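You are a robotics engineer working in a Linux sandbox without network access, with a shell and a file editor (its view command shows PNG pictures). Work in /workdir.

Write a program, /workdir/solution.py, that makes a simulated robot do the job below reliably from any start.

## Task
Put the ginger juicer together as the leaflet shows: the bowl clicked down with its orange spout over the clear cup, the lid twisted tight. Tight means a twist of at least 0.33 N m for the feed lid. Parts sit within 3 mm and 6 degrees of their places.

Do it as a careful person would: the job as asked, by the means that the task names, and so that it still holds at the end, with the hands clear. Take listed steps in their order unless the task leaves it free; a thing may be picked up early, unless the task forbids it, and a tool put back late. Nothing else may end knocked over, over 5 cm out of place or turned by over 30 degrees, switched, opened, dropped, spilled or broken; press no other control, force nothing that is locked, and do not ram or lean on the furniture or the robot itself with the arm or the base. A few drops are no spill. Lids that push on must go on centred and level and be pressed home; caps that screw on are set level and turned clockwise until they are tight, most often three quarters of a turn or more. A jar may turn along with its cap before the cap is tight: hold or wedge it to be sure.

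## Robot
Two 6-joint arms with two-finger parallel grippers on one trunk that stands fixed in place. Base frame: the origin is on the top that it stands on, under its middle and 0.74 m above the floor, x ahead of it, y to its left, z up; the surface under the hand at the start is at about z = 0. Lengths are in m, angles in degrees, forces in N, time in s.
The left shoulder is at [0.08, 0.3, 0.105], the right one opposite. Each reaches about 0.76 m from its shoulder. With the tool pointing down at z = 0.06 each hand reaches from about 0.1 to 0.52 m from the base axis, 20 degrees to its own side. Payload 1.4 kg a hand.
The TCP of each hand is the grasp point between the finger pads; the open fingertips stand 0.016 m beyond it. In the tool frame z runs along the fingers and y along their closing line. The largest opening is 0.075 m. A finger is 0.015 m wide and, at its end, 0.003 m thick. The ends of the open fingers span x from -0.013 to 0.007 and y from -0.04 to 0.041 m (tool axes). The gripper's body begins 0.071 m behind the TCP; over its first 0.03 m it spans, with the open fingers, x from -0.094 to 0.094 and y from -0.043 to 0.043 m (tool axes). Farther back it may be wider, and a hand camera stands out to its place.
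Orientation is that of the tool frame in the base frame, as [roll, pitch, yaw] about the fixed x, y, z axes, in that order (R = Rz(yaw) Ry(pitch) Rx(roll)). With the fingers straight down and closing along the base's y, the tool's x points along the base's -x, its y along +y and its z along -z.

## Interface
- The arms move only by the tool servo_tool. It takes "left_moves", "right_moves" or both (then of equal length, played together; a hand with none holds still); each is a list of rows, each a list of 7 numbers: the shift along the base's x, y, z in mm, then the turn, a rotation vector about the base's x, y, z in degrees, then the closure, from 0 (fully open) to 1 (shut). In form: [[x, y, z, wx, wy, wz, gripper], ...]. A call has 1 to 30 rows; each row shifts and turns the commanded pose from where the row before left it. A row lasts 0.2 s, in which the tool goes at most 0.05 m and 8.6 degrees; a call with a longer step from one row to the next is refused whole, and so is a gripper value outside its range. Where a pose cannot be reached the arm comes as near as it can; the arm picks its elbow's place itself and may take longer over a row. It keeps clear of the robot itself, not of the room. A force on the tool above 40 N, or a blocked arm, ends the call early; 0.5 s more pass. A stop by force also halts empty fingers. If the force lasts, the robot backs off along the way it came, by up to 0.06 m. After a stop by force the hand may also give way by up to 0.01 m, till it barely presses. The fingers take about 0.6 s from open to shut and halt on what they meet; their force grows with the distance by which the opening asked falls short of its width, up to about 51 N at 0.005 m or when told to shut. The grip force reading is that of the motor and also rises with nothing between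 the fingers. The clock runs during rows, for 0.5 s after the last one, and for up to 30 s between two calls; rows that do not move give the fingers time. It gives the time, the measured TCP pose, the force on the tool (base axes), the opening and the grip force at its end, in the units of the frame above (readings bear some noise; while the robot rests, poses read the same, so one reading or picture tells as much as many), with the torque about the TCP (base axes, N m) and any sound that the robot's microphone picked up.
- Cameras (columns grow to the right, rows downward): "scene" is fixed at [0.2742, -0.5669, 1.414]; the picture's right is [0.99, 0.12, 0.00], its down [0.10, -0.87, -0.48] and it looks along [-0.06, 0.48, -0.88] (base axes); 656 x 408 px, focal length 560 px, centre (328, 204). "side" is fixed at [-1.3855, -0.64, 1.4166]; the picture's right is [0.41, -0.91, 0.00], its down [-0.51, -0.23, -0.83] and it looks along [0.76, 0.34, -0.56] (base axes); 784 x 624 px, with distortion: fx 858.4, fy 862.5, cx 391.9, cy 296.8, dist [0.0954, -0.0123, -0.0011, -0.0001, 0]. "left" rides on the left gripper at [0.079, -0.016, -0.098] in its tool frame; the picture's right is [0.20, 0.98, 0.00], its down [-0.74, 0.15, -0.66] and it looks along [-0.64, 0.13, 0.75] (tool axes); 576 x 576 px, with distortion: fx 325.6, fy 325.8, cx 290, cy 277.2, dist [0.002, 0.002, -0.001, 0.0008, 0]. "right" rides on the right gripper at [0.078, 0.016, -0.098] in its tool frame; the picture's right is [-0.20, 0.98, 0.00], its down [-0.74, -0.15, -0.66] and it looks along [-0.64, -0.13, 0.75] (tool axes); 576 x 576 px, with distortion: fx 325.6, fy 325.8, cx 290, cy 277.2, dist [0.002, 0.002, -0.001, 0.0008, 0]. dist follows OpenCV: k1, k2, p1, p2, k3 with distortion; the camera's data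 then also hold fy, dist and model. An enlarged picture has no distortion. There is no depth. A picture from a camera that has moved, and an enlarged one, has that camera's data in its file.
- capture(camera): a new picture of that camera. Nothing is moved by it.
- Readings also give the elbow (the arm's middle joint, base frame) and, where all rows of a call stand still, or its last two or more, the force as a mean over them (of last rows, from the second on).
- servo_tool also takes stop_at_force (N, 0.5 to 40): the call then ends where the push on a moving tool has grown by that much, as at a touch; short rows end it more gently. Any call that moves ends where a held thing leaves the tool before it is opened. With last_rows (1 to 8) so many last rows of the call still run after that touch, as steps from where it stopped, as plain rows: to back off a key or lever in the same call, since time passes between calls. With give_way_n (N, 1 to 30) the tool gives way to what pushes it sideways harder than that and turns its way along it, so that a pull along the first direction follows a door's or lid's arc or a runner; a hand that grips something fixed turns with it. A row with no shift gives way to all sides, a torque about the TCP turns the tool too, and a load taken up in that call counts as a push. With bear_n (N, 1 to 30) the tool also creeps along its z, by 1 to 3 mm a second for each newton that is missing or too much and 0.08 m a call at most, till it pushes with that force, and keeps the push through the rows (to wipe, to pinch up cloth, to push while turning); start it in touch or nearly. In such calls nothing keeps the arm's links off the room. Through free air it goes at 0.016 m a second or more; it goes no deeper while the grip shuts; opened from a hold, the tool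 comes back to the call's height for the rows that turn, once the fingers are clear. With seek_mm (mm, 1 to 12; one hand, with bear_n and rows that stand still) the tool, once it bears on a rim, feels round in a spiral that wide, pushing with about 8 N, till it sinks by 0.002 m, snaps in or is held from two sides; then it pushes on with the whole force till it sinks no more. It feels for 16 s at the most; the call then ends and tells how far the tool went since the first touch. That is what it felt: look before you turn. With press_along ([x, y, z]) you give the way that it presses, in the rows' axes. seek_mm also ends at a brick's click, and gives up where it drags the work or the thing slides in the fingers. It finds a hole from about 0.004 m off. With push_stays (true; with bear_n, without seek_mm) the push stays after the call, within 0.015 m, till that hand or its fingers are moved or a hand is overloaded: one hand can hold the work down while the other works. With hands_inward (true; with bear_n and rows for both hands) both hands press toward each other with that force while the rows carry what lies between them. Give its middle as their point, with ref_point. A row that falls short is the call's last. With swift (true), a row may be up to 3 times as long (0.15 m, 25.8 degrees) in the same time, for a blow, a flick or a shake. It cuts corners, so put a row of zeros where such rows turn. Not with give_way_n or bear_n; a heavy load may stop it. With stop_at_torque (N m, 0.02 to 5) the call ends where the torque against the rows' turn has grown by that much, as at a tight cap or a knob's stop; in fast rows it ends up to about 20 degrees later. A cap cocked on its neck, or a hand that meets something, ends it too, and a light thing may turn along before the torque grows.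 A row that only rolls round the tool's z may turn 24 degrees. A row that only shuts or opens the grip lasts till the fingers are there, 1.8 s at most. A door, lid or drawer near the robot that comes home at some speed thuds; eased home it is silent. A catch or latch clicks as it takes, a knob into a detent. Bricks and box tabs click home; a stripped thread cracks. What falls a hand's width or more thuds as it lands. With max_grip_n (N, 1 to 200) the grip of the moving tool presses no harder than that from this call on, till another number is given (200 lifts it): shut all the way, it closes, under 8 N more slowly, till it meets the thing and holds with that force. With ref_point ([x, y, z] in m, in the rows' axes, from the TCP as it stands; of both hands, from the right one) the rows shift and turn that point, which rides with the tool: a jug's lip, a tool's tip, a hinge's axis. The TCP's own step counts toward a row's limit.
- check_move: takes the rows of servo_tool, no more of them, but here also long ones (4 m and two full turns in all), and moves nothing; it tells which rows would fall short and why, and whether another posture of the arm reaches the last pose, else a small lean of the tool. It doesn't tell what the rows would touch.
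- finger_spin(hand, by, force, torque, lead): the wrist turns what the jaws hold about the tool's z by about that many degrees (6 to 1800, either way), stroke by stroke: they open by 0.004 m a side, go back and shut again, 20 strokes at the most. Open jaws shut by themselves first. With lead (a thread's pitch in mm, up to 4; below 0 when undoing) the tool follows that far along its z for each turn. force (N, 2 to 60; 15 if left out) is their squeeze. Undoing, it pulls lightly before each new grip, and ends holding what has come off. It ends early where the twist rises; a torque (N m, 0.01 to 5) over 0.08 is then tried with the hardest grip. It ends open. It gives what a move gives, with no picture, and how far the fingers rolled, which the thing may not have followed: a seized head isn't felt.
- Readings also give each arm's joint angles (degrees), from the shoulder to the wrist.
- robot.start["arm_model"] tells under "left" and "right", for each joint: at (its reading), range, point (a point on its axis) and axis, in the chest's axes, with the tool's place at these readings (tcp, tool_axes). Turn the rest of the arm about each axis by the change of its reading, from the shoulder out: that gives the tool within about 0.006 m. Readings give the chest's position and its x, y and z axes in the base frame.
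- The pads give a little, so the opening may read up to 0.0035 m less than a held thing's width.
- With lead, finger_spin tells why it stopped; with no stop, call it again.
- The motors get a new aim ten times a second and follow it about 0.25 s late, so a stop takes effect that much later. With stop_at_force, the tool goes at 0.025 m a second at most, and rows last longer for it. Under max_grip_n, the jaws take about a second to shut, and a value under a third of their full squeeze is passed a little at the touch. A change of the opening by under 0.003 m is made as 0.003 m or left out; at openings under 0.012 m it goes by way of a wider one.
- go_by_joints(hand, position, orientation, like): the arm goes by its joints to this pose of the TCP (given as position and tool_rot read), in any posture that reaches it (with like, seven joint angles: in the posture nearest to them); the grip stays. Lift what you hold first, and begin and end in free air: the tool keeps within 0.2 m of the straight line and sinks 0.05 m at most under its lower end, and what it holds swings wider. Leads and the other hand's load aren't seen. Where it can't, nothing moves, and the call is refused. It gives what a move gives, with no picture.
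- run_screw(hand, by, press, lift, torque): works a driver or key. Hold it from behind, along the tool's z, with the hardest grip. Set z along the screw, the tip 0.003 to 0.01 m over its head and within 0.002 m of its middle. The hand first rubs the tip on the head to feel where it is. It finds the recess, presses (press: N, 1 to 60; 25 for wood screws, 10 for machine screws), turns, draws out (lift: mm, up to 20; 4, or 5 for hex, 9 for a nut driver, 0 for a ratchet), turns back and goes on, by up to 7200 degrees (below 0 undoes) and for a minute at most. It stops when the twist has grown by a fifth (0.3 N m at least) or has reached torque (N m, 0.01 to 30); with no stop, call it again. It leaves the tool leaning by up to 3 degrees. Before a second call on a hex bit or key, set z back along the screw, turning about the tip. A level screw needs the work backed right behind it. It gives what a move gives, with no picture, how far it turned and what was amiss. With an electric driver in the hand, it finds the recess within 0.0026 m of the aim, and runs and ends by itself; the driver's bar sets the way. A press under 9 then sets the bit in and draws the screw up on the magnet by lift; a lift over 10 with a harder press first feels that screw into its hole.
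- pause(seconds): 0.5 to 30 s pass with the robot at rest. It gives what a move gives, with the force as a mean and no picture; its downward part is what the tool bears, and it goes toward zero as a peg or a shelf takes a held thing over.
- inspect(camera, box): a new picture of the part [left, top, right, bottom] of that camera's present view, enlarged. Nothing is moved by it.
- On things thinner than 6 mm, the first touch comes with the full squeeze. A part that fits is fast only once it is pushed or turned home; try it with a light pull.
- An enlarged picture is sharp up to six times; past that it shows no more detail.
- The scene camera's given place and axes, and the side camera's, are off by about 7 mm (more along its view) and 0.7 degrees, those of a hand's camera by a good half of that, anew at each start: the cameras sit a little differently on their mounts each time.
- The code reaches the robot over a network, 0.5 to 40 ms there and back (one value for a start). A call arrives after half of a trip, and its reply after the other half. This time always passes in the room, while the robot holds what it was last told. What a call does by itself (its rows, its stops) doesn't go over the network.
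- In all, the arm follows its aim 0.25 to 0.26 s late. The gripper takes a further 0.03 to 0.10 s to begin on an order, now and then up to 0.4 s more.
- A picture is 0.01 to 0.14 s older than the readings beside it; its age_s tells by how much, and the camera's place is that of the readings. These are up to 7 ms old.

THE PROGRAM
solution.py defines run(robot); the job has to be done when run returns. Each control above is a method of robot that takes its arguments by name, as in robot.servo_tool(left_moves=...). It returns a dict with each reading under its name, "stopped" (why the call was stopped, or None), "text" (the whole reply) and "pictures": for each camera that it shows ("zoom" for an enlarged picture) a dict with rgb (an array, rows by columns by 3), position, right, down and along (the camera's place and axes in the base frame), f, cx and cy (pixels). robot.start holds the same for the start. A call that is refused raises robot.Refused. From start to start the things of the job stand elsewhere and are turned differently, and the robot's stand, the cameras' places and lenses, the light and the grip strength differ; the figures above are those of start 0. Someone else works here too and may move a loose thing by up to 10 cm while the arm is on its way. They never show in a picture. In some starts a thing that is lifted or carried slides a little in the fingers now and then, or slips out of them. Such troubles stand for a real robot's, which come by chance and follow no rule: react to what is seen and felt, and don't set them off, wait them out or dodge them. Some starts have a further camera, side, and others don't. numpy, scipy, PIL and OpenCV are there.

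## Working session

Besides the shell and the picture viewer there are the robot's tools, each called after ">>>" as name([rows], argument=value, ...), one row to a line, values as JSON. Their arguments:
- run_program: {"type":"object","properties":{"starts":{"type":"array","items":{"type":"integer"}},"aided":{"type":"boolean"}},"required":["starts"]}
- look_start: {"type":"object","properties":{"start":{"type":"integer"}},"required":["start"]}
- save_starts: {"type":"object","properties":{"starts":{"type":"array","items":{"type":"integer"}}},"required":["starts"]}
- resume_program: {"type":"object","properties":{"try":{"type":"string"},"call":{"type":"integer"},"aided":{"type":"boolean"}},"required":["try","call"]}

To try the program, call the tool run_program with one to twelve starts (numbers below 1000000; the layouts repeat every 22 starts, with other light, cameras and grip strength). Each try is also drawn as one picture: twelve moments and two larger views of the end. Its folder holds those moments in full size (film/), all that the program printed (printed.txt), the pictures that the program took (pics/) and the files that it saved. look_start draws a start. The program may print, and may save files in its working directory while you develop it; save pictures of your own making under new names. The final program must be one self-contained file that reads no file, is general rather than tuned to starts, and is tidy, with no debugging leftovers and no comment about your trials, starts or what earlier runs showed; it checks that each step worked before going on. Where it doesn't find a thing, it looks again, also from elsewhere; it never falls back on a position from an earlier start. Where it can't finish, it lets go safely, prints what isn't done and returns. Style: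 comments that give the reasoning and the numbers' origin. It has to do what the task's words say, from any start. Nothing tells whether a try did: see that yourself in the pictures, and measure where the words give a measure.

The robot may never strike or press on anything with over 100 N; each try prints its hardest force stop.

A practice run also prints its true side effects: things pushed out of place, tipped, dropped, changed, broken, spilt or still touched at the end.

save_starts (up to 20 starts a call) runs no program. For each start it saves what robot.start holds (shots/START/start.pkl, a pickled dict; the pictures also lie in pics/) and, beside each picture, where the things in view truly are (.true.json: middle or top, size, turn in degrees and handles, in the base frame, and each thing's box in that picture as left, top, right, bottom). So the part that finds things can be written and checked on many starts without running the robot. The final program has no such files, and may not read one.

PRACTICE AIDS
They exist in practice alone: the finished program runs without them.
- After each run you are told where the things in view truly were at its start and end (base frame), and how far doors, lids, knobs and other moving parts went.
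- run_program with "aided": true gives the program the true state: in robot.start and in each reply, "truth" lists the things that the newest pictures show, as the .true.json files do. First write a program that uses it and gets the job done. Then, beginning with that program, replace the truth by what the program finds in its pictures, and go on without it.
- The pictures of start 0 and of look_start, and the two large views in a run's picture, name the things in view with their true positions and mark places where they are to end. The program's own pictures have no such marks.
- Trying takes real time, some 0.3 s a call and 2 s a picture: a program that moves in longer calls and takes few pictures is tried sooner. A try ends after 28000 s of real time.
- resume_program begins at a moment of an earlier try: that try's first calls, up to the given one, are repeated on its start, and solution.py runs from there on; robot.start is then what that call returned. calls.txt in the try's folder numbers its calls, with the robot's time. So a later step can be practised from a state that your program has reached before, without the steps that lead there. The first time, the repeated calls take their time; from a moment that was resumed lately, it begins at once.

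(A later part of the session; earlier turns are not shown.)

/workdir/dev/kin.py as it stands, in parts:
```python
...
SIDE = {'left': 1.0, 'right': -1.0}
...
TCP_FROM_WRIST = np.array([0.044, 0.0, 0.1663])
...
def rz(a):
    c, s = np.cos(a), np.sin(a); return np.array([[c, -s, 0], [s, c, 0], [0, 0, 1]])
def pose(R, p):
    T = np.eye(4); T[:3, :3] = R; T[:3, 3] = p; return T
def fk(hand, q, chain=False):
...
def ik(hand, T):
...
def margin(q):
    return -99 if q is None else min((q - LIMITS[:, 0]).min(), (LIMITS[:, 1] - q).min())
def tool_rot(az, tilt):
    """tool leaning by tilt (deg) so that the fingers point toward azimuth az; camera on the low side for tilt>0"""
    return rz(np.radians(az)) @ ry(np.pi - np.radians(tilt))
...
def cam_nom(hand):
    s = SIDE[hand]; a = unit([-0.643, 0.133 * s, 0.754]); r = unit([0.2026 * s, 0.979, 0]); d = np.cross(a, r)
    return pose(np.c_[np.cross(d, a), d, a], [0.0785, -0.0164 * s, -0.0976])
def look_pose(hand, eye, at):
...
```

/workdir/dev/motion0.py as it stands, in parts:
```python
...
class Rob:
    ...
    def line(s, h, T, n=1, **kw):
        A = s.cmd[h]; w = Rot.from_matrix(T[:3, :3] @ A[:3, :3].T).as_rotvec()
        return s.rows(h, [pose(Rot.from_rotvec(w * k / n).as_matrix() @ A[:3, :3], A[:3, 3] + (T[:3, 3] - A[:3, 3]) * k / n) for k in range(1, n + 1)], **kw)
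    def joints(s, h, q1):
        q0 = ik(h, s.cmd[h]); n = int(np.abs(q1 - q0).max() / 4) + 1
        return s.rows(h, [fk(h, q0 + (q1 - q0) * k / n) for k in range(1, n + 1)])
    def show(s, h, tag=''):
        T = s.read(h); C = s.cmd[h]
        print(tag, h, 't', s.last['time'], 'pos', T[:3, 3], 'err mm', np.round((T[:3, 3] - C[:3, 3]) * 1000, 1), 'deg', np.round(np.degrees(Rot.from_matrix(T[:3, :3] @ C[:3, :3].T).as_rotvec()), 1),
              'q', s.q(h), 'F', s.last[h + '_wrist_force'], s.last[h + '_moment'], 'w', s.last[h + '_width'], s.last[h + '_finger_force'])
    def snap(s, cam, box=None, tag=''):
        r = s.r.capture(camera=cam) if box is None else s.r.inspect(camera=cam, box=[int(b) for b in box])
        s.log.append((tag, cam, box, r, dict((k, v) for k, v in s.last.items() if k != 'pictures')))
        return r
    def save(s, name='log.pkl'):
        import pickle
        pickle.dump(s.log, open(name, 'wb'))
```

```bash
cd /workdir/runs/003_start7; ls . pics | tr '\n' ' '; sed -n 2,45p printed.txt | cut -c1-330; head -c 700 printed.txt; echo; head -5 calls.txt | cut -c1-200
```

```text
.: calls.txt film film.png log.pkl pics printed.txt solution.py  pics: 000_left.json 000_left.png 000_right.json 000_right.png 000_scene.json 000_scene.png 000_side.json 000_side.png 009_left.json 009_left.png 012_left.json 012_left.png 013_zoom.json 013_zoom.png 015_left.json 015_left.png 016_zoom.json 016_zoom.png 019_left.json 019_left.png 020_zoom.json 020_zoom.png 024_left.json 024_left.png 025_zoom.json 025_zoom.png 029_left.json 029_left.png 030_zoom.json 030_zoom.png 033_left.json 033_left.png 034_zoom.json 034_zoom.png 038_right.json 038_right.png 039_zoom.json 039_zoom.png 041_right.json 041_right.png 042_zoom.json 042_zoom.png 045_right.json 045_right.png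 046_zoom.json 046_zoom.png 048_right.json 048_right.png 049_zoom.json 049_zoom.png zero left t 0.8 pos [0.3951 0.2937 0.1267] err mm [ 0.  -0.3  0. ] deg [-0.   0.  -0.1] q [ 0.6 24.8 74.  81.9 89.3  0.8] F [-0.7, 0.2, -0.1] [0.0, 0.02, -0.01] w 0.0751 0.0
zero left t 1.5 pos [0.3951 0.2937 0.1267] err mm [ 0.  -0.3  0. ] deg [-0.   0.  -0.1] q [ 0.6 24.8 74.  81.9 89.3  0.8] F [-0.2, 0.0, 0.1] [0.0, 0.02, 0.0] w 0.0751 0.1
zero left t 2.2 pos [0.3951 0.2937 0.1267] err mm [ 0.  -0.3  0. ] deg [-0.   0.  -0.1] q [ 0.6 24.8 74.  81.9 89.3  0.8] F [-0.2, 0.3, 0.0] [0.0, 0.02, 0.01] w 0.0751 0.1
time: 2.2
left_position: [0.3951, 0.2937, 0.1267]
left_tool_rot: [-179.3, -0.7, -179.8]
left_wrist_force: [-0.2, 0.3, 0.0]
left_mean force: [0.22, -0.41, 0.13]
left_moment: [0.0, 0.02, 0.01]
left_width: 0.0751
left_finger_force: 0.1
left_joint angles: [0.6, 24.8, 0.0, 74.0, 81.9, 89.3, 0.8]
left_elbow: [0.191, 0.2989, 0.3451]
right_position: [0.3979, -0.2933, 0.1164]
right_tool_rot: [179.3, -0.2, 179.9]
right_wrist_force: [0.4, 0.8, -0.2]
right_mean force: [0.35, -0.1, -0.07]
right_moment: [-0.01, 0.01, 0.0]
right_width: 0.0751
right_finger_force: 0.1
right_joint angles: [0.7, 24.8, 0.0, 76.3, 79.1, 89.3, 0.8]
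right_elbow: [0.191, -0.298, 0.345]
left joints allow a turn about the tool's z of: [120.0, -120.0]
chest position: [-0.0002, -0.0001, 0.1049]
chest axes: [[1.0, 0.0, 0.0], [0.0, 1.0, 0.0], [0.0, 0.0, 1.0]]
head pan, tilt: [1.1, 62.7]
dict_keys(['stopped', 'text', 'time', 'left_position', 'left_tool_rot', 'left_wrist_force', 'left_mean force', 'left_moment', 'left_width', 'left_finger_force', 'left_joint angles', 'left_elbow', 'right_position', 'right_tool_rot', 'right_wrist_force', 'right_mean force', 'right_moment', 'right_width', 'right_finger_force', 'rig
up left t 3.9 pos [0.3585 0.297  0.2414] err mm [-1.5 -3.  -8.6] deg [-0.6  2.   0.1] q [ 0.3 -0.3 78.  79.3 89.6  0.7] F [-0.8, -0.1, -2.9] [-0.09, 0.03, 0.04] w 0.0751 0.1
zero left t 4.7 pos [0.3583 0.2972 0.2423] err mm [-1.7 -2.8 -7.7] deg [-0.5  1.9  0.2] q [ 0.3 -0.4 78.  79.3 89.8  0.7] F [-0.1, 0.5, -2.6] [-0.09, 0.08, 0.07] w 0.0751 0.1
up right t 6.4 pos [ 0.359  -0.2964  0.2424] err mm [-1.   3.6 -7.6] deg [0.6 1.9 0.2] q [ 0.3 -0.3 77.7 79.4 89.5  0.4] F [-1.7, 1.7, -3.4] [0.1, -0.05, -0.02] w 0.0751 0.0
zero right t 7.1 pos [ 0.3591 -0.2965  0.2428] err mm [-0.9  3.5 -7.2] deg [0.6 1.8 0.2] q [ 0.3 -0.3 77.7 79.4 89.5  0.3] F [-2.4, 2.4, -5.1] [0.07, 0.0, -0.05] w 0.0751 0.0
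dict_keys(['stopped', 'text', 'taken', 'truth', 'pictures']) taken
base 16.79460591307229 [ 21.5388   4.474   92.7595  67.147   49.1426 101.2054] [0.3296 0.0416 0.234 ]
base left t 12.9 pos [0.3299 0.047  0.2385] err mm [0.3 5.4 4.5] deg [ 0.9 -2.1 -0.5] q [21.   3.9 91.8 68.4 50.3 99.3] F [1.0, 1.9, 3.6] [0.12, 0.03, -0.06] w 0.0751 0.1
base 43.432827337784694 [ 19.9711 -21.069  128.4056  40.6332  45.4328  63.6605] [0.2434 0.0793 0.1855]
base left t 15.5 pos [0.2444 0.0791 0.1848] err mm [ 1.  -0.2 -0.7] deg [1.3 2.7 1.4] q [ 20.3 -20.1 127.2  42.6  46.5  65.4] F [2.7, -0.8, 3.7] [0.1, 0.11, 0.11] w 0.0751 0.1
bowl 28.867996668104418 [-26.5162  11.2174 106.1289  59.132   49.0741  83.6805] [0.4117 0.3168 0.1337]
bowl left t 18.5 pos [0.4114 0.3123 0.1351] err mm [-0.3 -4.5  1.4] deg [ 0.2 -1.6 -1.4] q [-26.   10.6 106.8  58.1  48.5  82.7] F [-4.8, -4.7, -1.7] [-0.11, -0.14, -0.01] w 0.0751 0.1
bowl 39.53537688063372 [ 25.8829   2.8029 125.9709  45.6288 138.4646 -52.9143] [0.3499 0.3236 0.1022]
bowl left t 26.6 pos [0.349  0.3213 0.0965] err mm [-0.9 -2.3 -5.7] deg [-1.9  0.4  1.4] q [ 25.7   3.8 125.1  46.6 136.6 -50.9] F [4.9, -2.5, 0.3] [-0.11, 0.08, 0.02] w 0.0751 0.0
cage 25.763656878822687 [ 18.4591 -35.3787 146.7497  62.2363  41.9695  91.172 ] [0.1396 0.1121 0.1354]
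cage left t 35.1 pos [0.1435 0.1125 0.1345] err mm [ 3.9  0.4 -0.9] deg [ 1.  -3.  -1.5] q [ 18.8 -34.8 145.7  61.7  43.7  89.2] F [2.4, -1.4, 2.4] [0.08, -0.14, -0.03] w 0.0751 0.1
pusher 35.34041470726205 [-0.5752 19.5308 94.6761 52.6596 41.8739 80.4818] [0.4454 0.1511 0.1577]
pusher left t 38.5 pos [0.4382 0.1498 0.1539] err mm [-7.2 -1.3 -3.8] deg [1.  1.7 0.2] q [-0.2 18.7 95.9 53.6 43.  81. ] F [-6.5, -1.6, -2.3] [0.07, 0.11, 0.02] w 0.0751 0.1
[{'name': 'pulp cup', 'centre': [0.187, -0.156, 0.04], 'size': [0.057, 0.056, 0.08], 'yaw': -173.0, 'tilt': 0, 'foot_top_z': [0.0, 0.08]}, {'name': 'juice cup', 'centre': [0.221, 0.256, 0.04], 'size': [0.057, 0.056, 0.08], 'yaw': 29.0, 'tilt': 0, 'foot_top_z': [0.0, 0.08]}, {'name': 'wiper cage', 'centre': [0.128, 0.095, 0.035], 'size': [0.108, 0.108, 0.07], 'yaw': -100.0, 'tilt': 0, 'foot_top_z': [0.0, 0.07]}, {'name': 'cone strainer', 'centre': [0.081, -0.146, 0.04], 'size': [0.094, 0.094, 0.08], 'yaw': -108.0, 'tilt': 0, 'foot_top_z': [0.0, 0.08]}, {'name': 'juicer auger', 'centre': [0.463, -0.03, 0.041], 'size': [0.066, 0.066, 0.082], 'yaw': 84.0, 'tilt': 0, 'foot_top_z': [0.0, 0.082]}, 
1 0.8 s servo_tool
2 1.5 s servo_tool
3 2.2 s servo_tool
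4 3.9 s servo_tool
5 4.7 s servo_tool
```

View /workdir/runs/003_start7/film.png

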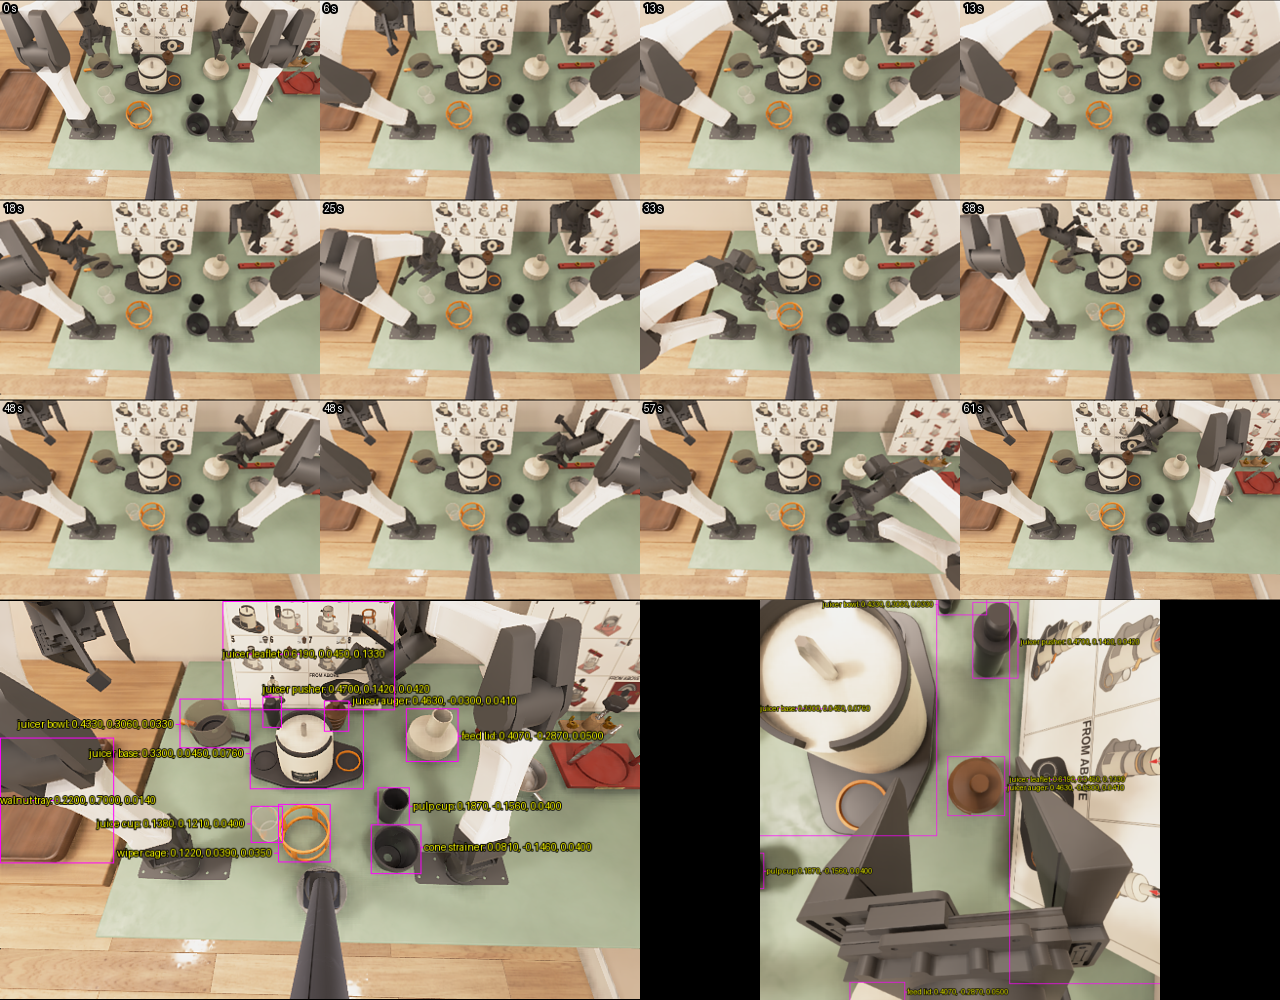

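```bash
cd /workdir; cat > dev/mont.py <<'EOF'
import sys, cv2, numpy as np
out, cols, size = sys.argv[1], int(sys.argv[2]), int(sys.argv[3])
ims=[]
for f in sys.argv[4:]:
    im=cv2.imread(f); h,w=im.shape[:2]; k=size/max(h,w)
    im=cv2.resize(im,(round(w*k),round(h*k)),interpolation=cv2.INTER_AREA)
    c=np.zeros((size,size,3),np.uint8); c[:im.shape[0],:im.shape[1]]=im
    cv2.putText(c,f.split('/')[-1][:-4],(4,14),0,0.45,(255,0,0),1); ims.append(c)
while len(ims)%cols: ims.append(np.zeros_like(ims[0]))
cv2.imwrite(out,np.vstack([np.hstack(ims[i:i+cols]) for i in range(0,len(ims),cols)]))
EOF
cd runs/003_start7/pics; python3 /workdir/dev/mont.py /tmp/a.png 3 500 012_left.png 015_left.png 020_zoom.png 024_left.png 025_zoom.png 030_zoom.png; python3 /workdir/dev/mont.py /tmp/b.png 3 500 034_zoom.png 039_zoom.png 041_right.png 046_zoom.png 049_zoom.png 016_zoom.png
```

```text
(no output)
```

View /tmp/a.png

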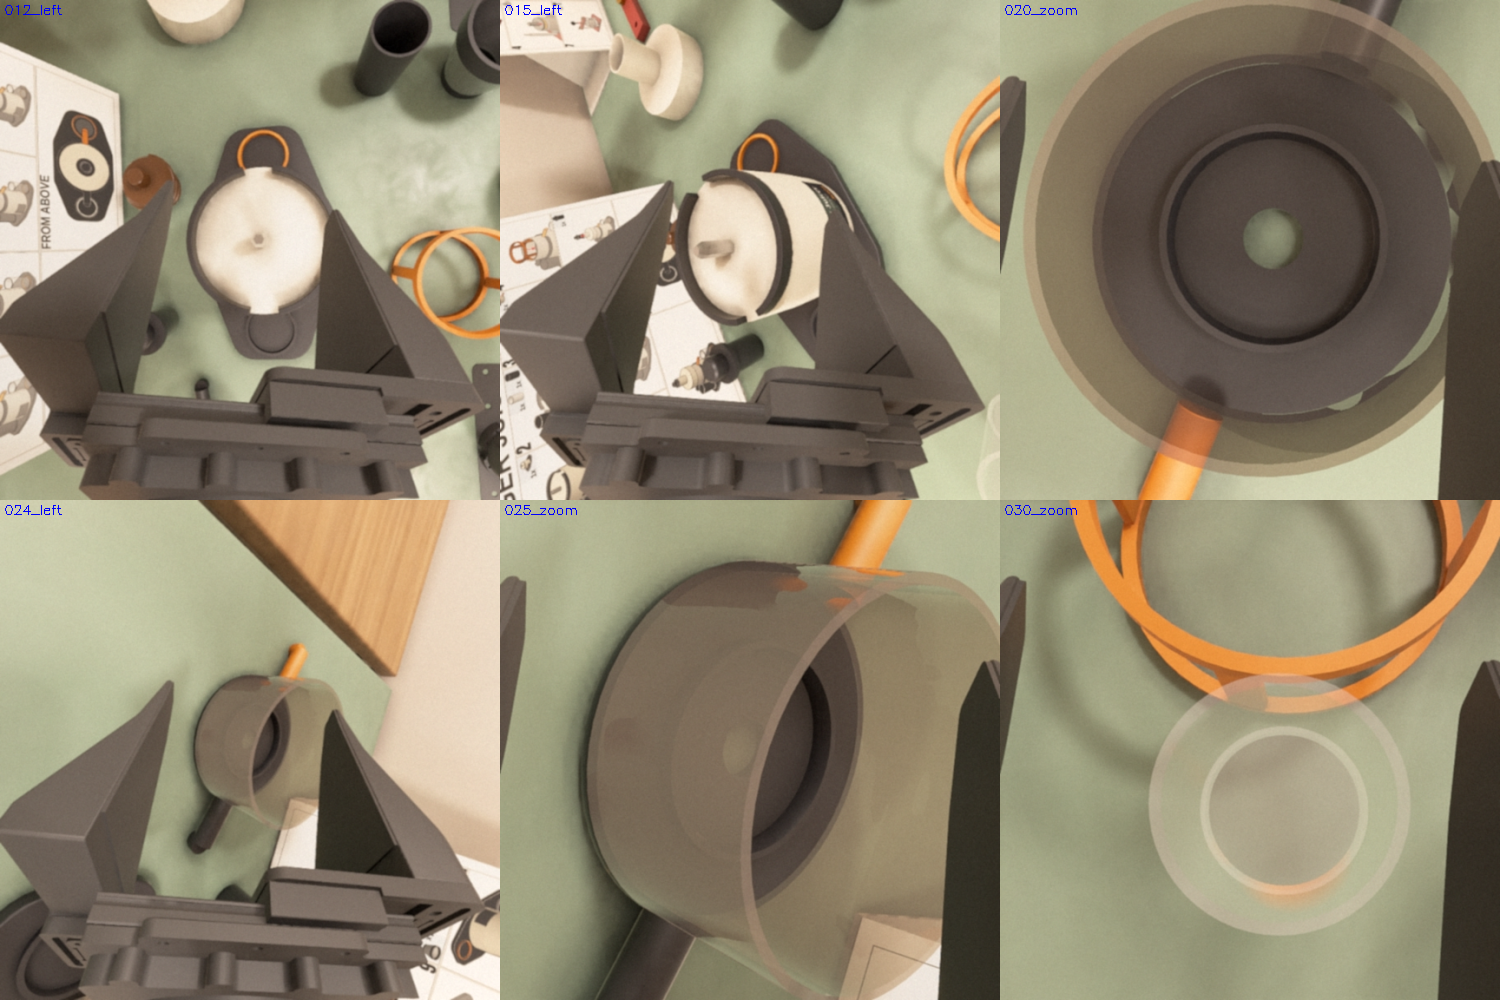

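View /tmp/b.png

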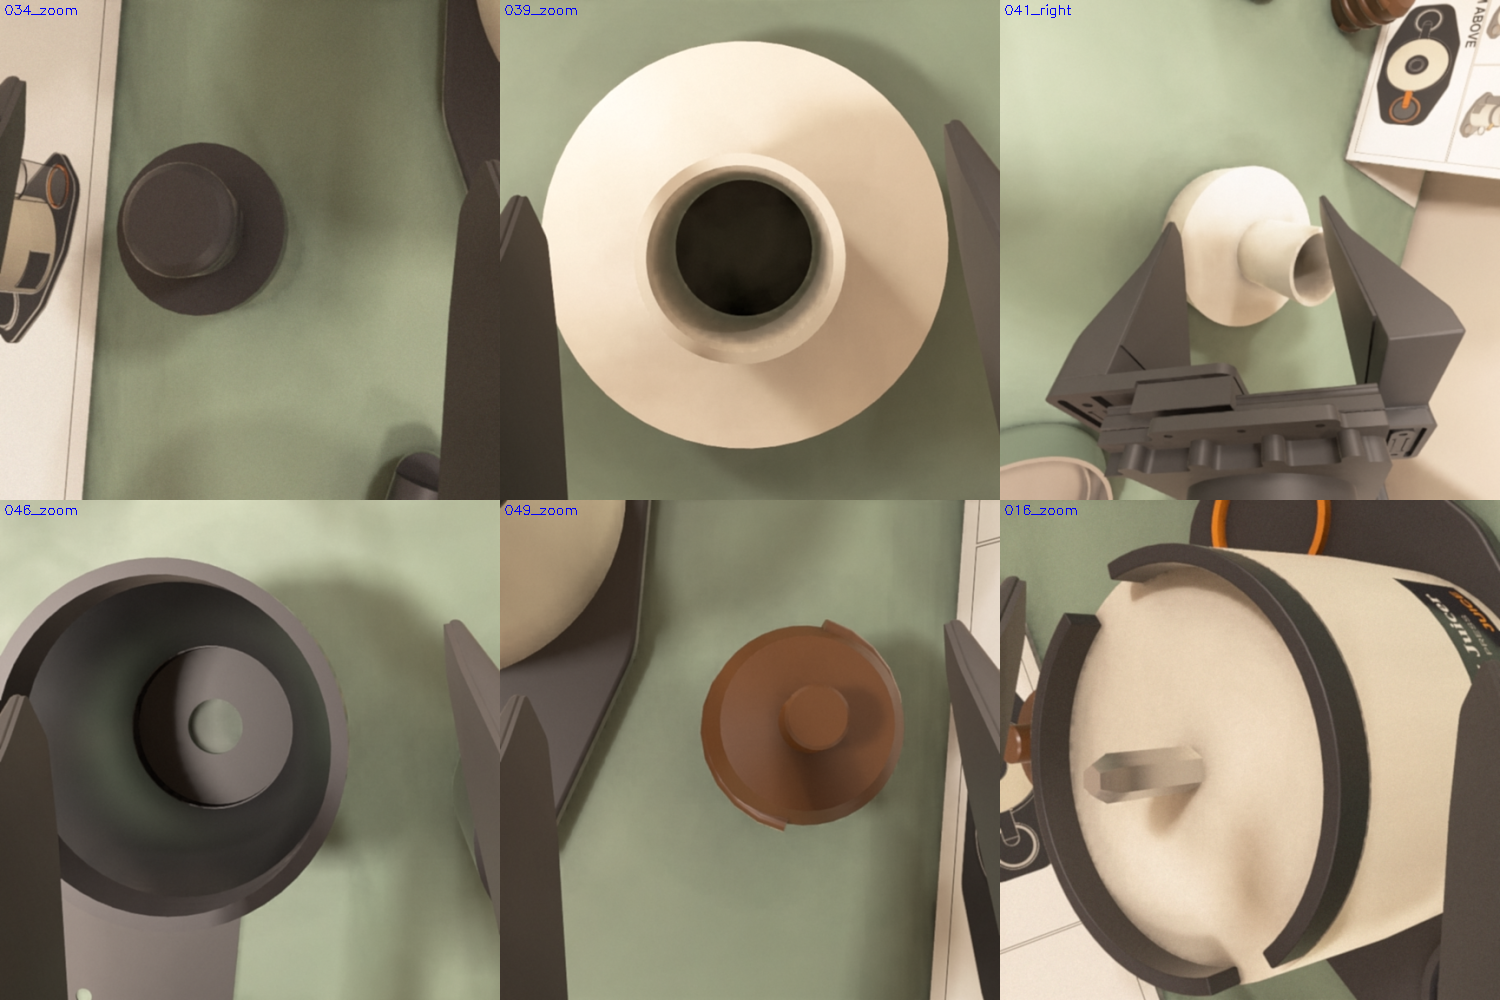

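```bash
cd /workdir/dev; cat >> motion0.py <<'EOF'
HANDPTS = np.array([[0, 0.04, 0.016], [0, -0.04, 0.016], [0.1, 0.03, -0.09], [0.1, -0.03, -0.09], [0.1, 0, -0.13], [0, .1, -.08], [0, -.1, -.08], [-.09, .1, -.08], [-.09, -.1, -.08], [-.09, 0, -.2]])
def lowest(T):
    return (HANDPTS @ T[:3, :3].T + T[:3, 3])[:, 2].min()
def safe_joints(R, h, q1, zmin=0.17):
    q0 = ik(h, R.cmd[h]); rng = np.random.default_rng(0)
    zmin = min(zmin, lowest(fk(h, q0)) - 0.002, lowest(fk(h, q1)) - 0.002)
    def ok(a, b):
        for k in np.linspace(0, 1, 20):
            T = fk(h, a + (b - a) * k)
            if lowest(T) < zmin or T[0, 3] > 0.52: return False
        return True
    if ok(q0, q1): return R.joints(h, q1)
    for i in range(500):
        v = (q0 + q1) / 2 + rng.normal(size=6) * [5, 10, 15, 15, 5, 5] * (0.3 + i / 100)
        if margin(v) > 3 and ok(q0, v) and ok(v, q1):
            R.joints(h, v); return R.joints(h, q1)
    print('no path'); return False
def tiles(R, h, tag, n=3, rows=2):
    R.snap(h, tag=tag)
    w = 576 // n
    for j in range(rows):
        for i in range(n):
            R.snap(h, [i * w, j * w, i * w + w, j * w + w], tag=tag)
EOF
cat > e2.py <<'EOF'
def run(robot):
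    R = Rob(robot)
    park = {}
    for h in SIDE:
        T = pose(tool_rot(0, 25), [0.36, 0.3 * SIDE[h], 0.25]); R.line(h, T, 6)
        park[h] = ik(h, pose(tool_rot(25 * SIDE[h], 35), [0.33, 0.42 * SIDE[h], 0.28])); R.joints(h, park[h])
    st = {'left': [([0.33, 0.2, 0.34], [0.34, 0.16, 0]), ([0.16, 0.1, 0.30], [0.30, 0.14, 0]), ([0.2, 0.42, 0.22], [0.33, 0.1, 0.08]), ([0.42, 0.33, 0.24], [0.22, 0.05, 0.08]), ([0.3, 0.05, 0.33], [0.33, -0.08, 0.05]), ([0.13, 0.12, 0.2], [0.4, -0.05, 0.13])],
          'right': [([0.33, -0.3, 0.34], [0.35, -0.28, 0]), ([0.18, -0.14, 0.30], [0.28, -0.1, 0]), ([0.2, -0.48, 0.22], [0.37, -0.25, 0.08]), ([0.42, -0.33, 0.25], [0.22, -0.05, 0.08]), ([0.12, -0.2, 0.2], [0.42, -0.2, 0.13]), ([0.36, -0.15, 0.33], [0.35, -0.05, 0.0])]}
    for h in SIDE:
        for i, (e, a) in enumerate(st[h]):
            m, T, q = look_pose(h, e, a); print(h, i, round(m), q, T[:3, 3], lowest(T))
            if m < 2 or lowest(T) < 0.125: continue
            safe_joints(R, h, q); R.show(h)
            tiles(R, h, f'{h}{i}')
        safe_joints(R, h, park[h])
    # the right gripper as seen by the left camera
    m, T, q = look_pose('left', [0.3, 0.25, 0.33], [0.3, -0.2, 0.42]); print(m, q); safe_joints(R, 'left', q)
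    for k, (az, t, roll) in enumerate([(0, 45, 0), (0, 60, 90), (0, 60, -90), (80, 70, 0)]):
        q = ik('right', pose(tool_rot(az, t) @ rz(np.radians(roll)), [0.4, -0.2, 0.3])); print(k, q)
        if margin(q) < 2: continue
        safe_joints(R, 'right', q); R.snap('left', tag=f'g{k}'); R.snap('left', [130, 30, 450, 350], tag=f'g{k}'); R.snap('side', tag=f'g{k}')
    R.save()
EOF
cat kin.py motion0.py e2.py > ../solution.py
```

```text
(no output)
```

>>> run_program(starts=[8], aided=true)

```text
start 8: the program ran to its end; ended at 105 s after 105 calls; force stops 0; side effects: none; picture: runs/004_start8/film.png
truly, at the start (base frame, m): pulp cup middle [0.141, -0.083, 0.04], turned 179.0 degrees; juice cup middle [0.13, 0.12, 0.04], turned -76.0 degrees; wiper cage middle [0.262, 0.27, 0.035], turned -59.0 degrees; cone strainer middle [0.238, -0.314, 0.04], turned 168.0 degrees; juicer auger middle [0.464, -0.209, 0.041], turned 179.0 degrees; juicer pusher middle [0.242, 0.14, 0.042], turned 114.0 degrees; juicer bowl middle [0.43, 0.171, 0.033], turned -78.0 degrees; feed lid middle [0.434, -0.416, 0.05], turned 159.0 degrees; juicer base middle [0.33, -0.055, 0.076], turned -90.0 degrees; juicer leaflet middle [0.619, -0.055, 0.133], turned -90.0 degrees; drip pan middle [0.281, -0.596, 0.015], turned -65.0 degrees; cross bar middle [0.44, -0.62, 0.012], turned -87.0 degrees; walnut tray middle [0.22, 0.6, 0.014], turned -90.0 degrees
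truly, at the end (base frame, m): pulp cup middle [0.141, -0.083, 0.04], turned 179.0 degrees; juice cup middle [0.13, 0.12, 0.04], turned -76.0 degrees; wiper cage middle [0.262, 0.27, 0.035], turned -59.0 degrees; cone strainer middle [0.238, -0.314, 0.04], turned 168.0 degrees; juicer auger middle [0.464, -0.209, 0.041], turned 179.0 degrees; juicer pusher middle [0.242, 0.14, 0.042], turned 114.0 degrees; juicer bowl middle [0.43, 0.171, 0.033], turned -78.0 degrees; feed lid middle [0.434, -0.416, 0.05], turned 159.0 degrees; juicer base middle [0.33, -0.055, 0.076], turned -90.0 degrees; juicer leaflet middle [0.619, -0.055, 0.133], turned -90.0 degrees
9160470033413547
left 4 28 [ 25.8177   9.3325 103.5128  43.2906  29.6915  88.724 ] [ 0.3106 -0.0059  0.2172] 0.14057672335790172
 left t 37.3 pos [ 0.3067 -0.0008  0.2113] err mm [-3.9  5.1 -5.9] deg [ 1.4 -1.   0.1] q [ 25.6   8.3 104.8  44.1  31.2  87.1] F [-7.6, 2.6, -1.4] [0.16, 0.02, 0.01] w 0.0751 0.0
left 5 51 [ 45.6418 -23.9004 123.0788  36.9888  78.9828  23.4772] [0.2329 0.0532 0.1698] 0.14242496116185532
 left t 42.3 pos [0.2367 0.0449 0.1781] err mm [ 3.8 -8.3  8.3] deg [-2.3  0.9  0.5] q [ 45.1 -22.8 121.7  36.   77.3  25.1] F [4.3, -2.5, 3.4] [-0.15, 0.04, -0.01] w 0.0751 0.0
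right 0 19 [-29.9596 -14.1735 115.3211  68.7114  45.1054  91.9015] [ 0.3396 -0.2897  0.2145] 0.19193664205601102
 right t 51.9 pos [ 0.3386 -0.2895  0.2104] err mm [-1.   0.2 -4.1] deg [-1.8  0.5  1.6] q [-29.5 -13.3 114.5  69.6  46.7  89.9] F [4.3, -2.6, 3.4] [-0.06, 0.12, 0.03] w 0.0751 0.1
right 1 32 [ 10.2884 -30.6216 133.8403  55.9444  45.1023  80.5255] [ 0.2188 -0.1206  0.1814] 0.1350952635206943
 right t 54.9 pos [ 0.2205 -0.1242  0.1826] err mm [ 1.7 -3.6  1.2] deg [-0.7  1.5 -1.5] q [  9.4 -30.4 133.   57.8  45.7  81.2] F [3.3, -2.4, 2.7] [-0.08, 0.14, -0.08] w 0.0751 0.1
right 2 15 [ -29.3157  -26.5583  118.3265   72.2389   68.0125 -102.8742] [ 0.2676 -0.3908  0.1614] 0.13323223690829927
 right t 65.7 pos [ 0.2676 -0.3875  0.1574] err mm [ 0.   3.3 -4. ] deg [ 1.3 -0.2 -0.9] q [ -29.3  -26.9  119.4   71.4   67.1 -101.6] F [-0.7, 4.7, -4.8] [0.07, -0.15, -0.03] w 0.0751 0.1
right 3 -3 [-21.1871   5.0118 114.6517  89.1059  24.0121 120.8342] [ 0.3571 -0.2358  0.1941] 0.10058166456115428
right 4 39 [ 11.324  -48.0166 134.2704  48.5975  74.2858  27.0372] [ 0.2423 -0.1979  0.1684] 0.13785787388319076
 right t 73.6 pos [ 0.2397 -0.1993  0.1699] err mm [-2.6 -1.4  1.5] deg [-0.8  0.1  1.2] q [ 11.  -47.8 133.5  49.9  73.8  25.4] F [2.4, -3.2, 4.6] [-0.02, 0.13, 0.09] w 0.0751 0.1
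right 5 24 [  4.8924   7.3856 103.4926  64.3673  32.1832  85.6126] [ 0.3561 -0.1099  0.2103] 0.16289379880081495
 right t 77.4 pos [ 0.3517 -0.1103  0.2035] err mm [-4.4 -0.4 -6.8] deg [-1.9 -2.6  1.2] q [  5.3   6.5 104.7  63.3  34.3  83.7] F [-6.3, 2.4, -3.9] [-0.1, -0.17, 0.04] w 0.0751 0.1
46.57171330497799 [ 24.053  -35.6628 107.529   40.012   55.3464 -71.4283]
0 [ 21.5265  -2.4943  74.1293  65.4346 105.038   15.5846]
1 [ 15.9469 -26.7172 111.8839  35.8164 103.7649  98.1309]
2 [ 36.3073 -17.5122 105.2833  37.8485 120.8497 -69.8275]
3 [ -7.061   13.2091  64.8265  93.9457  20.206  -81.463 ]
```

```bash
cd /workdir/dev; cat > mosaic.py <<'EOF'
import pickle, numpy as np, cv2, sys
from kin import *
np.set_printoptions(precision=4, suppress=True, linewidth=200)
log=pickle.load(open('../runs/004_start8/log.pkl','rb'))
M={}
for tag,cam,box,r,st in log:
    p=list(r['pictures'].values())[0]
    if tag[0]=='g':
        M.setdefault(tag,[]).append((cam,box,p,st)); continue
    if box is None:
        M[tag]=dict(full=p,st=st,hand=cam,tiles=[]); continue
    M[tag]['tiles'].append((box,p))
for box,p in M['left0']['tiles'][:6]: print(box,{k:v for k,v in p.items() if k!='rgb'},p['rgb'].shape)
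print({k:v for k,v in M['left0']['full'].items() if k!='rgb'})
pickle.dump(M,open('m8.pkl','wb'))
ims=[]
for k in M:
    if k[0]=='g':
        cam,box,p,st=M[k][1]; im=p['rgb'][...,::-1].copy()
        T=pose(Rot.from_euler('xyz',st['right_tool_rot'],degrees=True).as_matrix(),st['right_position'])
        def pr(x):
            d=T[:3,:3]@x+T[:3,3]-p['position']; z=d@p['along']
            return int(p['cx']+p['f']*(d@p['right'])/z),int(p['cy']+p['f']*(d@p['down'])/z)
        for a,c in zip(np.eye(3),[(0,0,255),(0,255,0),(255,0,0)]): cv2.line(im,pr(np.zeros(3)),pr(a*0.05),c,2)
        cv2.line(im,pr(-TCP_FROM_WRIST),pr(np.array([-0.044,0,0])),(255,0,255),1)
        cv2.circle(im,pr(cam_nom('right')[:3,3]),4,(0,255,255),1)
        ims.append(im)
cv2.imwrite('/tmp/a.png',np.hstack(ims))
EOF
python3 mosaic.py
```

```text
[0, 0, 192, 192] {'position': array([0.3318, 0.1996, 0.3362]), 'right': array([-0.9641, -0.2656, -0.0041]), 'down': array([-0.2641,  0.9602, -0.0911]), 'along': array([ 0.0281, -0.0868, -0.9958]), 'f': 977.8, 'cx': 869.7, 'cy': 829.1, 'age_s': 0.052} (576, 576, 3)
[192, 0, 384, 192] {'position': array([0.3324, 0.1996, 0.3365]), 'right': array([-0.9636, -0.2674, -0.0022]), 'down': array([-0.2659,  0.9596, -0.0923]), 'along': array([ 0.0268, -0.0884, -0.9957]), 'f': 977.8, 'cx': 294.1, 'cy': 829.5, 'age_s': 0.025} (576, 576, 3)
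[384, 0, 576, 192] {'position': array([0.3327, 0.1997, 0.3367]), 'right': array([-0.9632, -0.2689, -0.0007]), 'down': array([-0.2675,  0.9591, -0.0933]), 'along': array([ 0.0258, -0.0897, -0.9957]), 'f': 981.3, 'cx': -281.3, 'cy': 830.2, 'age_s': 0.032} (576, 576, 3)
[0, 192, 192, 384] {'position': array([0.3328, 0.1996, 0.3368]), 'right': array([-0.9629, -0.2699,  0.0006]), 'down': array([-0.2688,  0.9586, -0.0939]), 'along': array([ 0.0248, -0.0906, -0.9956]), 'f': 977.0, 'cx': 869.8, 'cy': 255.1, 'age_s': 0.039} (576, 576, 3)
[192, 192, 384, 384] {'position': array([0.333 , 0.1997, 0.3369]), 'right': array([-0.9626, -0.2708,  0.0015]), 'down': array([-0.2697,  0.9583, -0.0944]), 'along': array([ 0.0241, -0.0913, -0.9956]), 'f': 976.6, 'cx': 294.3, 'cy': 255.1, 'age_s': 0.046} (576, 576, 3)
[384, 192, 576, 384] {'position': array([0.3331, 0.1997, 0.3369]), 'right': array([-0.9624, -0.2715,  0.0022]), 'down': array([-0.2705,  0.9581, -0.0948]), 'along': array([ 0.0236, -0.0919, -0.9955]), 'f': 977.8, 'cx': -280.5, 'cy': 255.1, 'age_s': 0.053} (576, 576, 3)
{'position': array([0.3315, 0.1994, 0.336 ]), 'right': array([-0.9647, -0.2633, -0.0068]), 'down': array([-0.2617,  0.961 , -0.0895]), 'along': array([ 0.0301, -0.0846, -0.9959]), 'f': 325.6, 'cx': 290.0, 'cy': 277.2, 'fy': 325.8, 'dist': array([ 0.002 ,  0.002 , -0.001 ,  0.0008,  0.    ]), 'model': 'radial', 'age_s': 0.045}
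```

View /tmp/a.png

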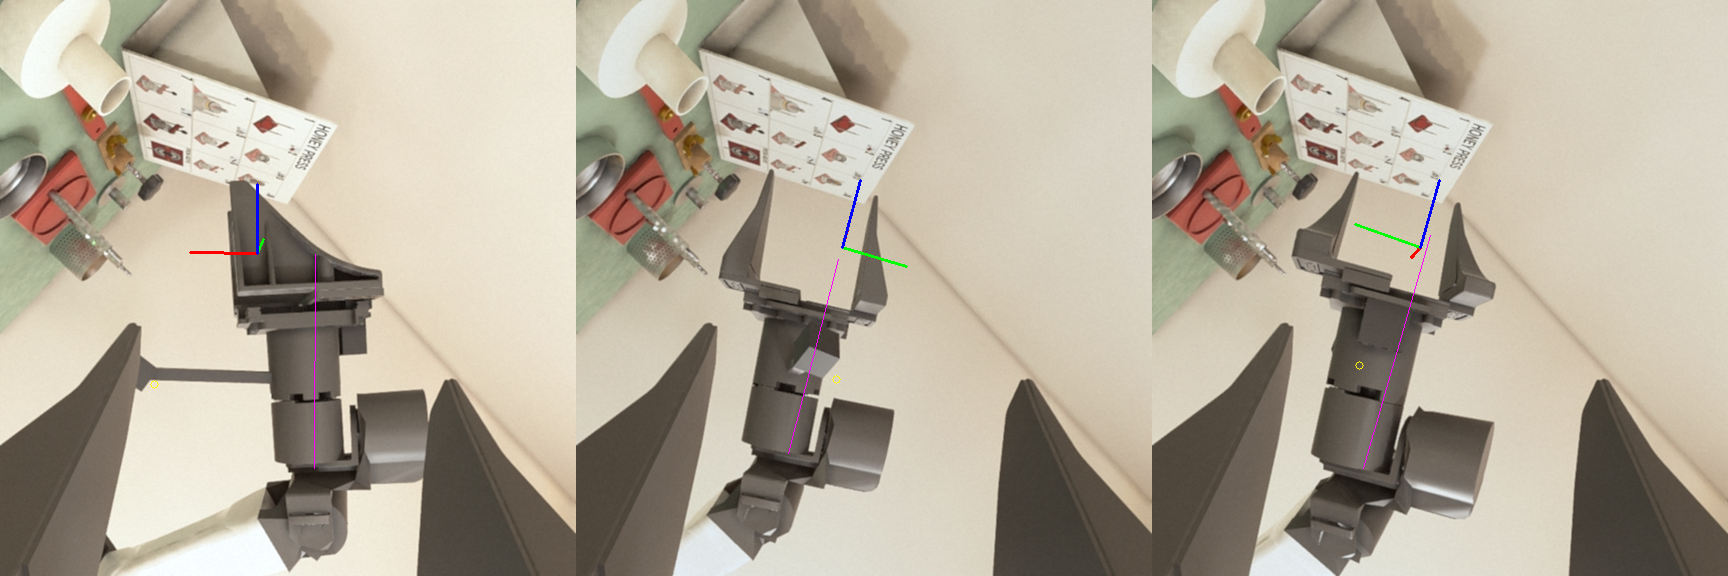

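```bash
cd /workdir/dev; cat > /tmp/t.py <<'EOF'
import pickle, numpy as np, cv2
M=pickle.load(open('/workdir/dev/m8.pkl','rb'))
out={}
for k,m in M.items():
    if k[0]=='g': continue
    ref=m['tiles'][-1][1]; Rr=np.array([ref['right'],ref['down'],ref['along']]); K=np.array([[977,0,870],[0,977,832],[0,0,1.]])
    im=np.zeros((1152,1728,3),np.uint8)
    for box,p in m['tiles']:
        Rp=np.array([p['right'],p['down'],p['along']]); Kp=np.array([[p['f'],0,p['cx']],[0,p['f'],p['cy']],[0,0,1.]])
        H=K@Rr@Rp.T@np.linalg.inv(Kp)
        w=cv2.warpPerspective(p['rgb'][...,::-1].copy(),H,(1728,1152)); mk=cv2.warpPerspective(np.full((576,576),255,np.uint8),H,(1728,1152))>254
        im[mk]=w[mk]
    cv2.imwrite(f'/tmp/mos_{k}.png',im)
    out[k]=cv2.resize(im,(432,288),interpolation=cv2.INTER_AREA); cv2.putText(out[k],k,(5,20),0,.6,(255,0,0),2)
L=list(out.values())
while len(L)%3: L.append(0*L[0])
cv2.imwrite('/tmp/a.png',np.vstack([np.hstack(L[i:i+3]) for i in range(0,len(L),3)]))
EOF
python3 /tmp/t.py
```

```text
(no output)
```

View /tmp/a.png

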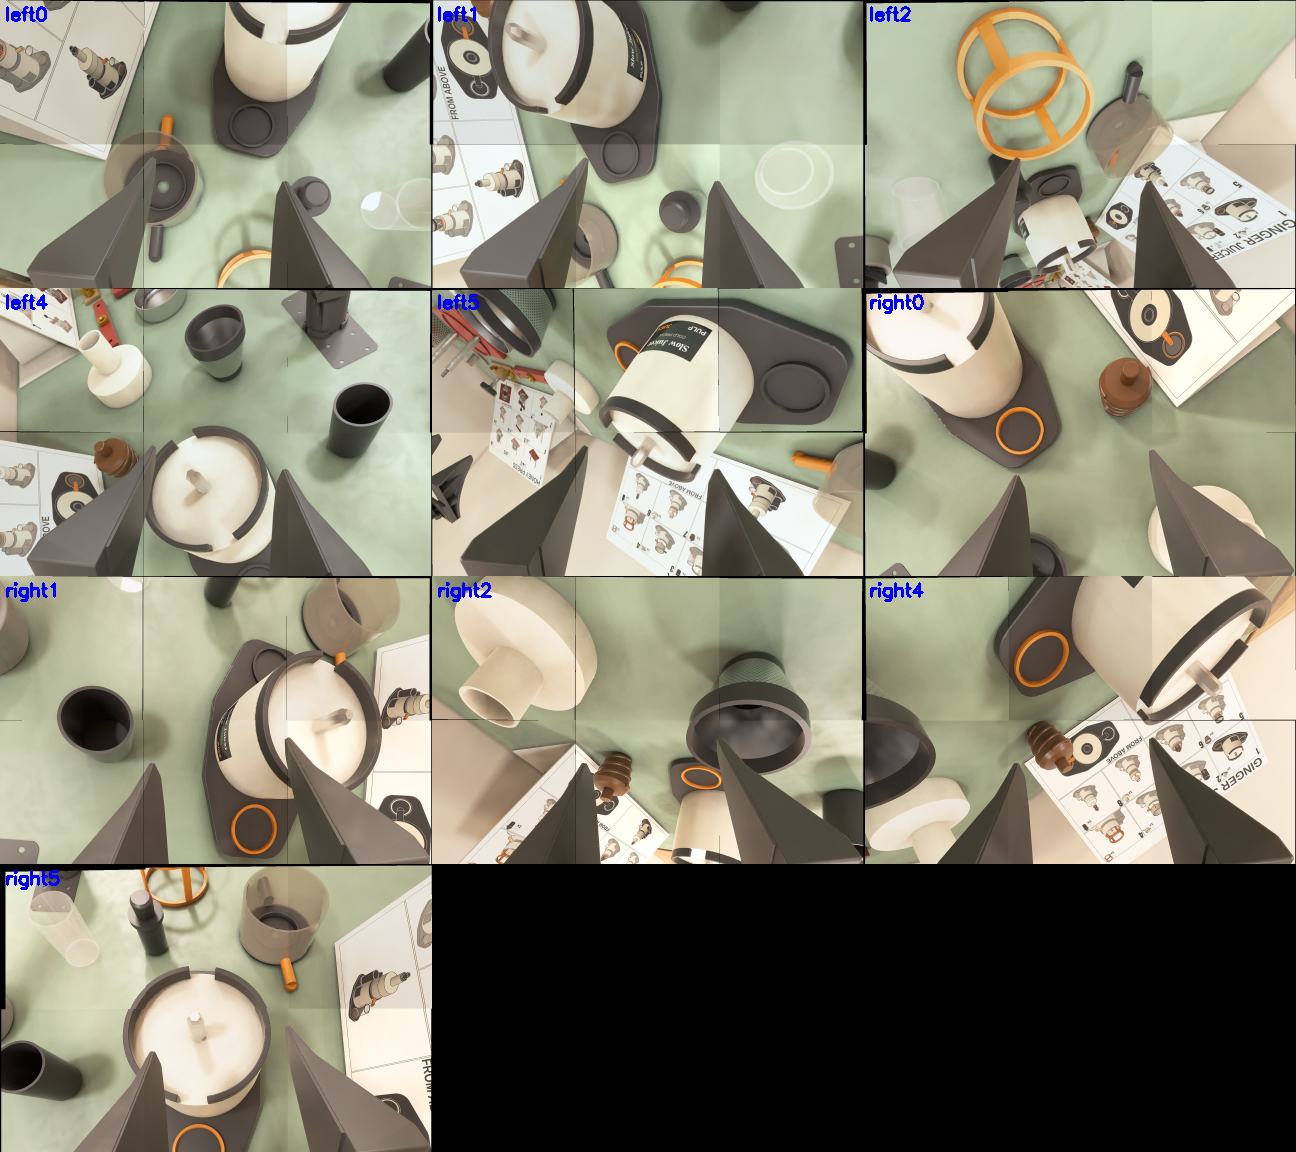

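```bash
cd /tmp; cat > /tmp/t.py <<'EOF'
import cv2, numpy as np
def crop(k,x0,y0,x1,y1,rot=0):
    im=cv2.imread(f'/tmp/mos_{k}.png'); c=((x0+x1)*2,(y0+y1)*2); s=max(x1-x0,y1-y0)*4
    A=cv2.getRotationMatrix2D(c,rot,420/s); A[:,2]+=np.array([210,210])-c
    return cv2.warpAffine(im,A,(420,420),flags=cv2.INTER_AREA)
L=[crop('right5',110,15,190,100,-15),crop('right2',245,65,385,205,180),crop('right4',150,135,225,210,135),crop('right2',10,0,175,160,205),
   crop('left2',75,0,245,170,160),crop('right5',20,15,115,110,-30),crop('left4',175,10,260,100,0),crop('right5',220,0,350,135,0)]
cv2.imwrite('/tmp/a.png',np.vstack([np.hstack(L[:4]),np.hstack(L[4:])]))
EOF
python3 /tmp/t.py
```

```text
(no output)
```

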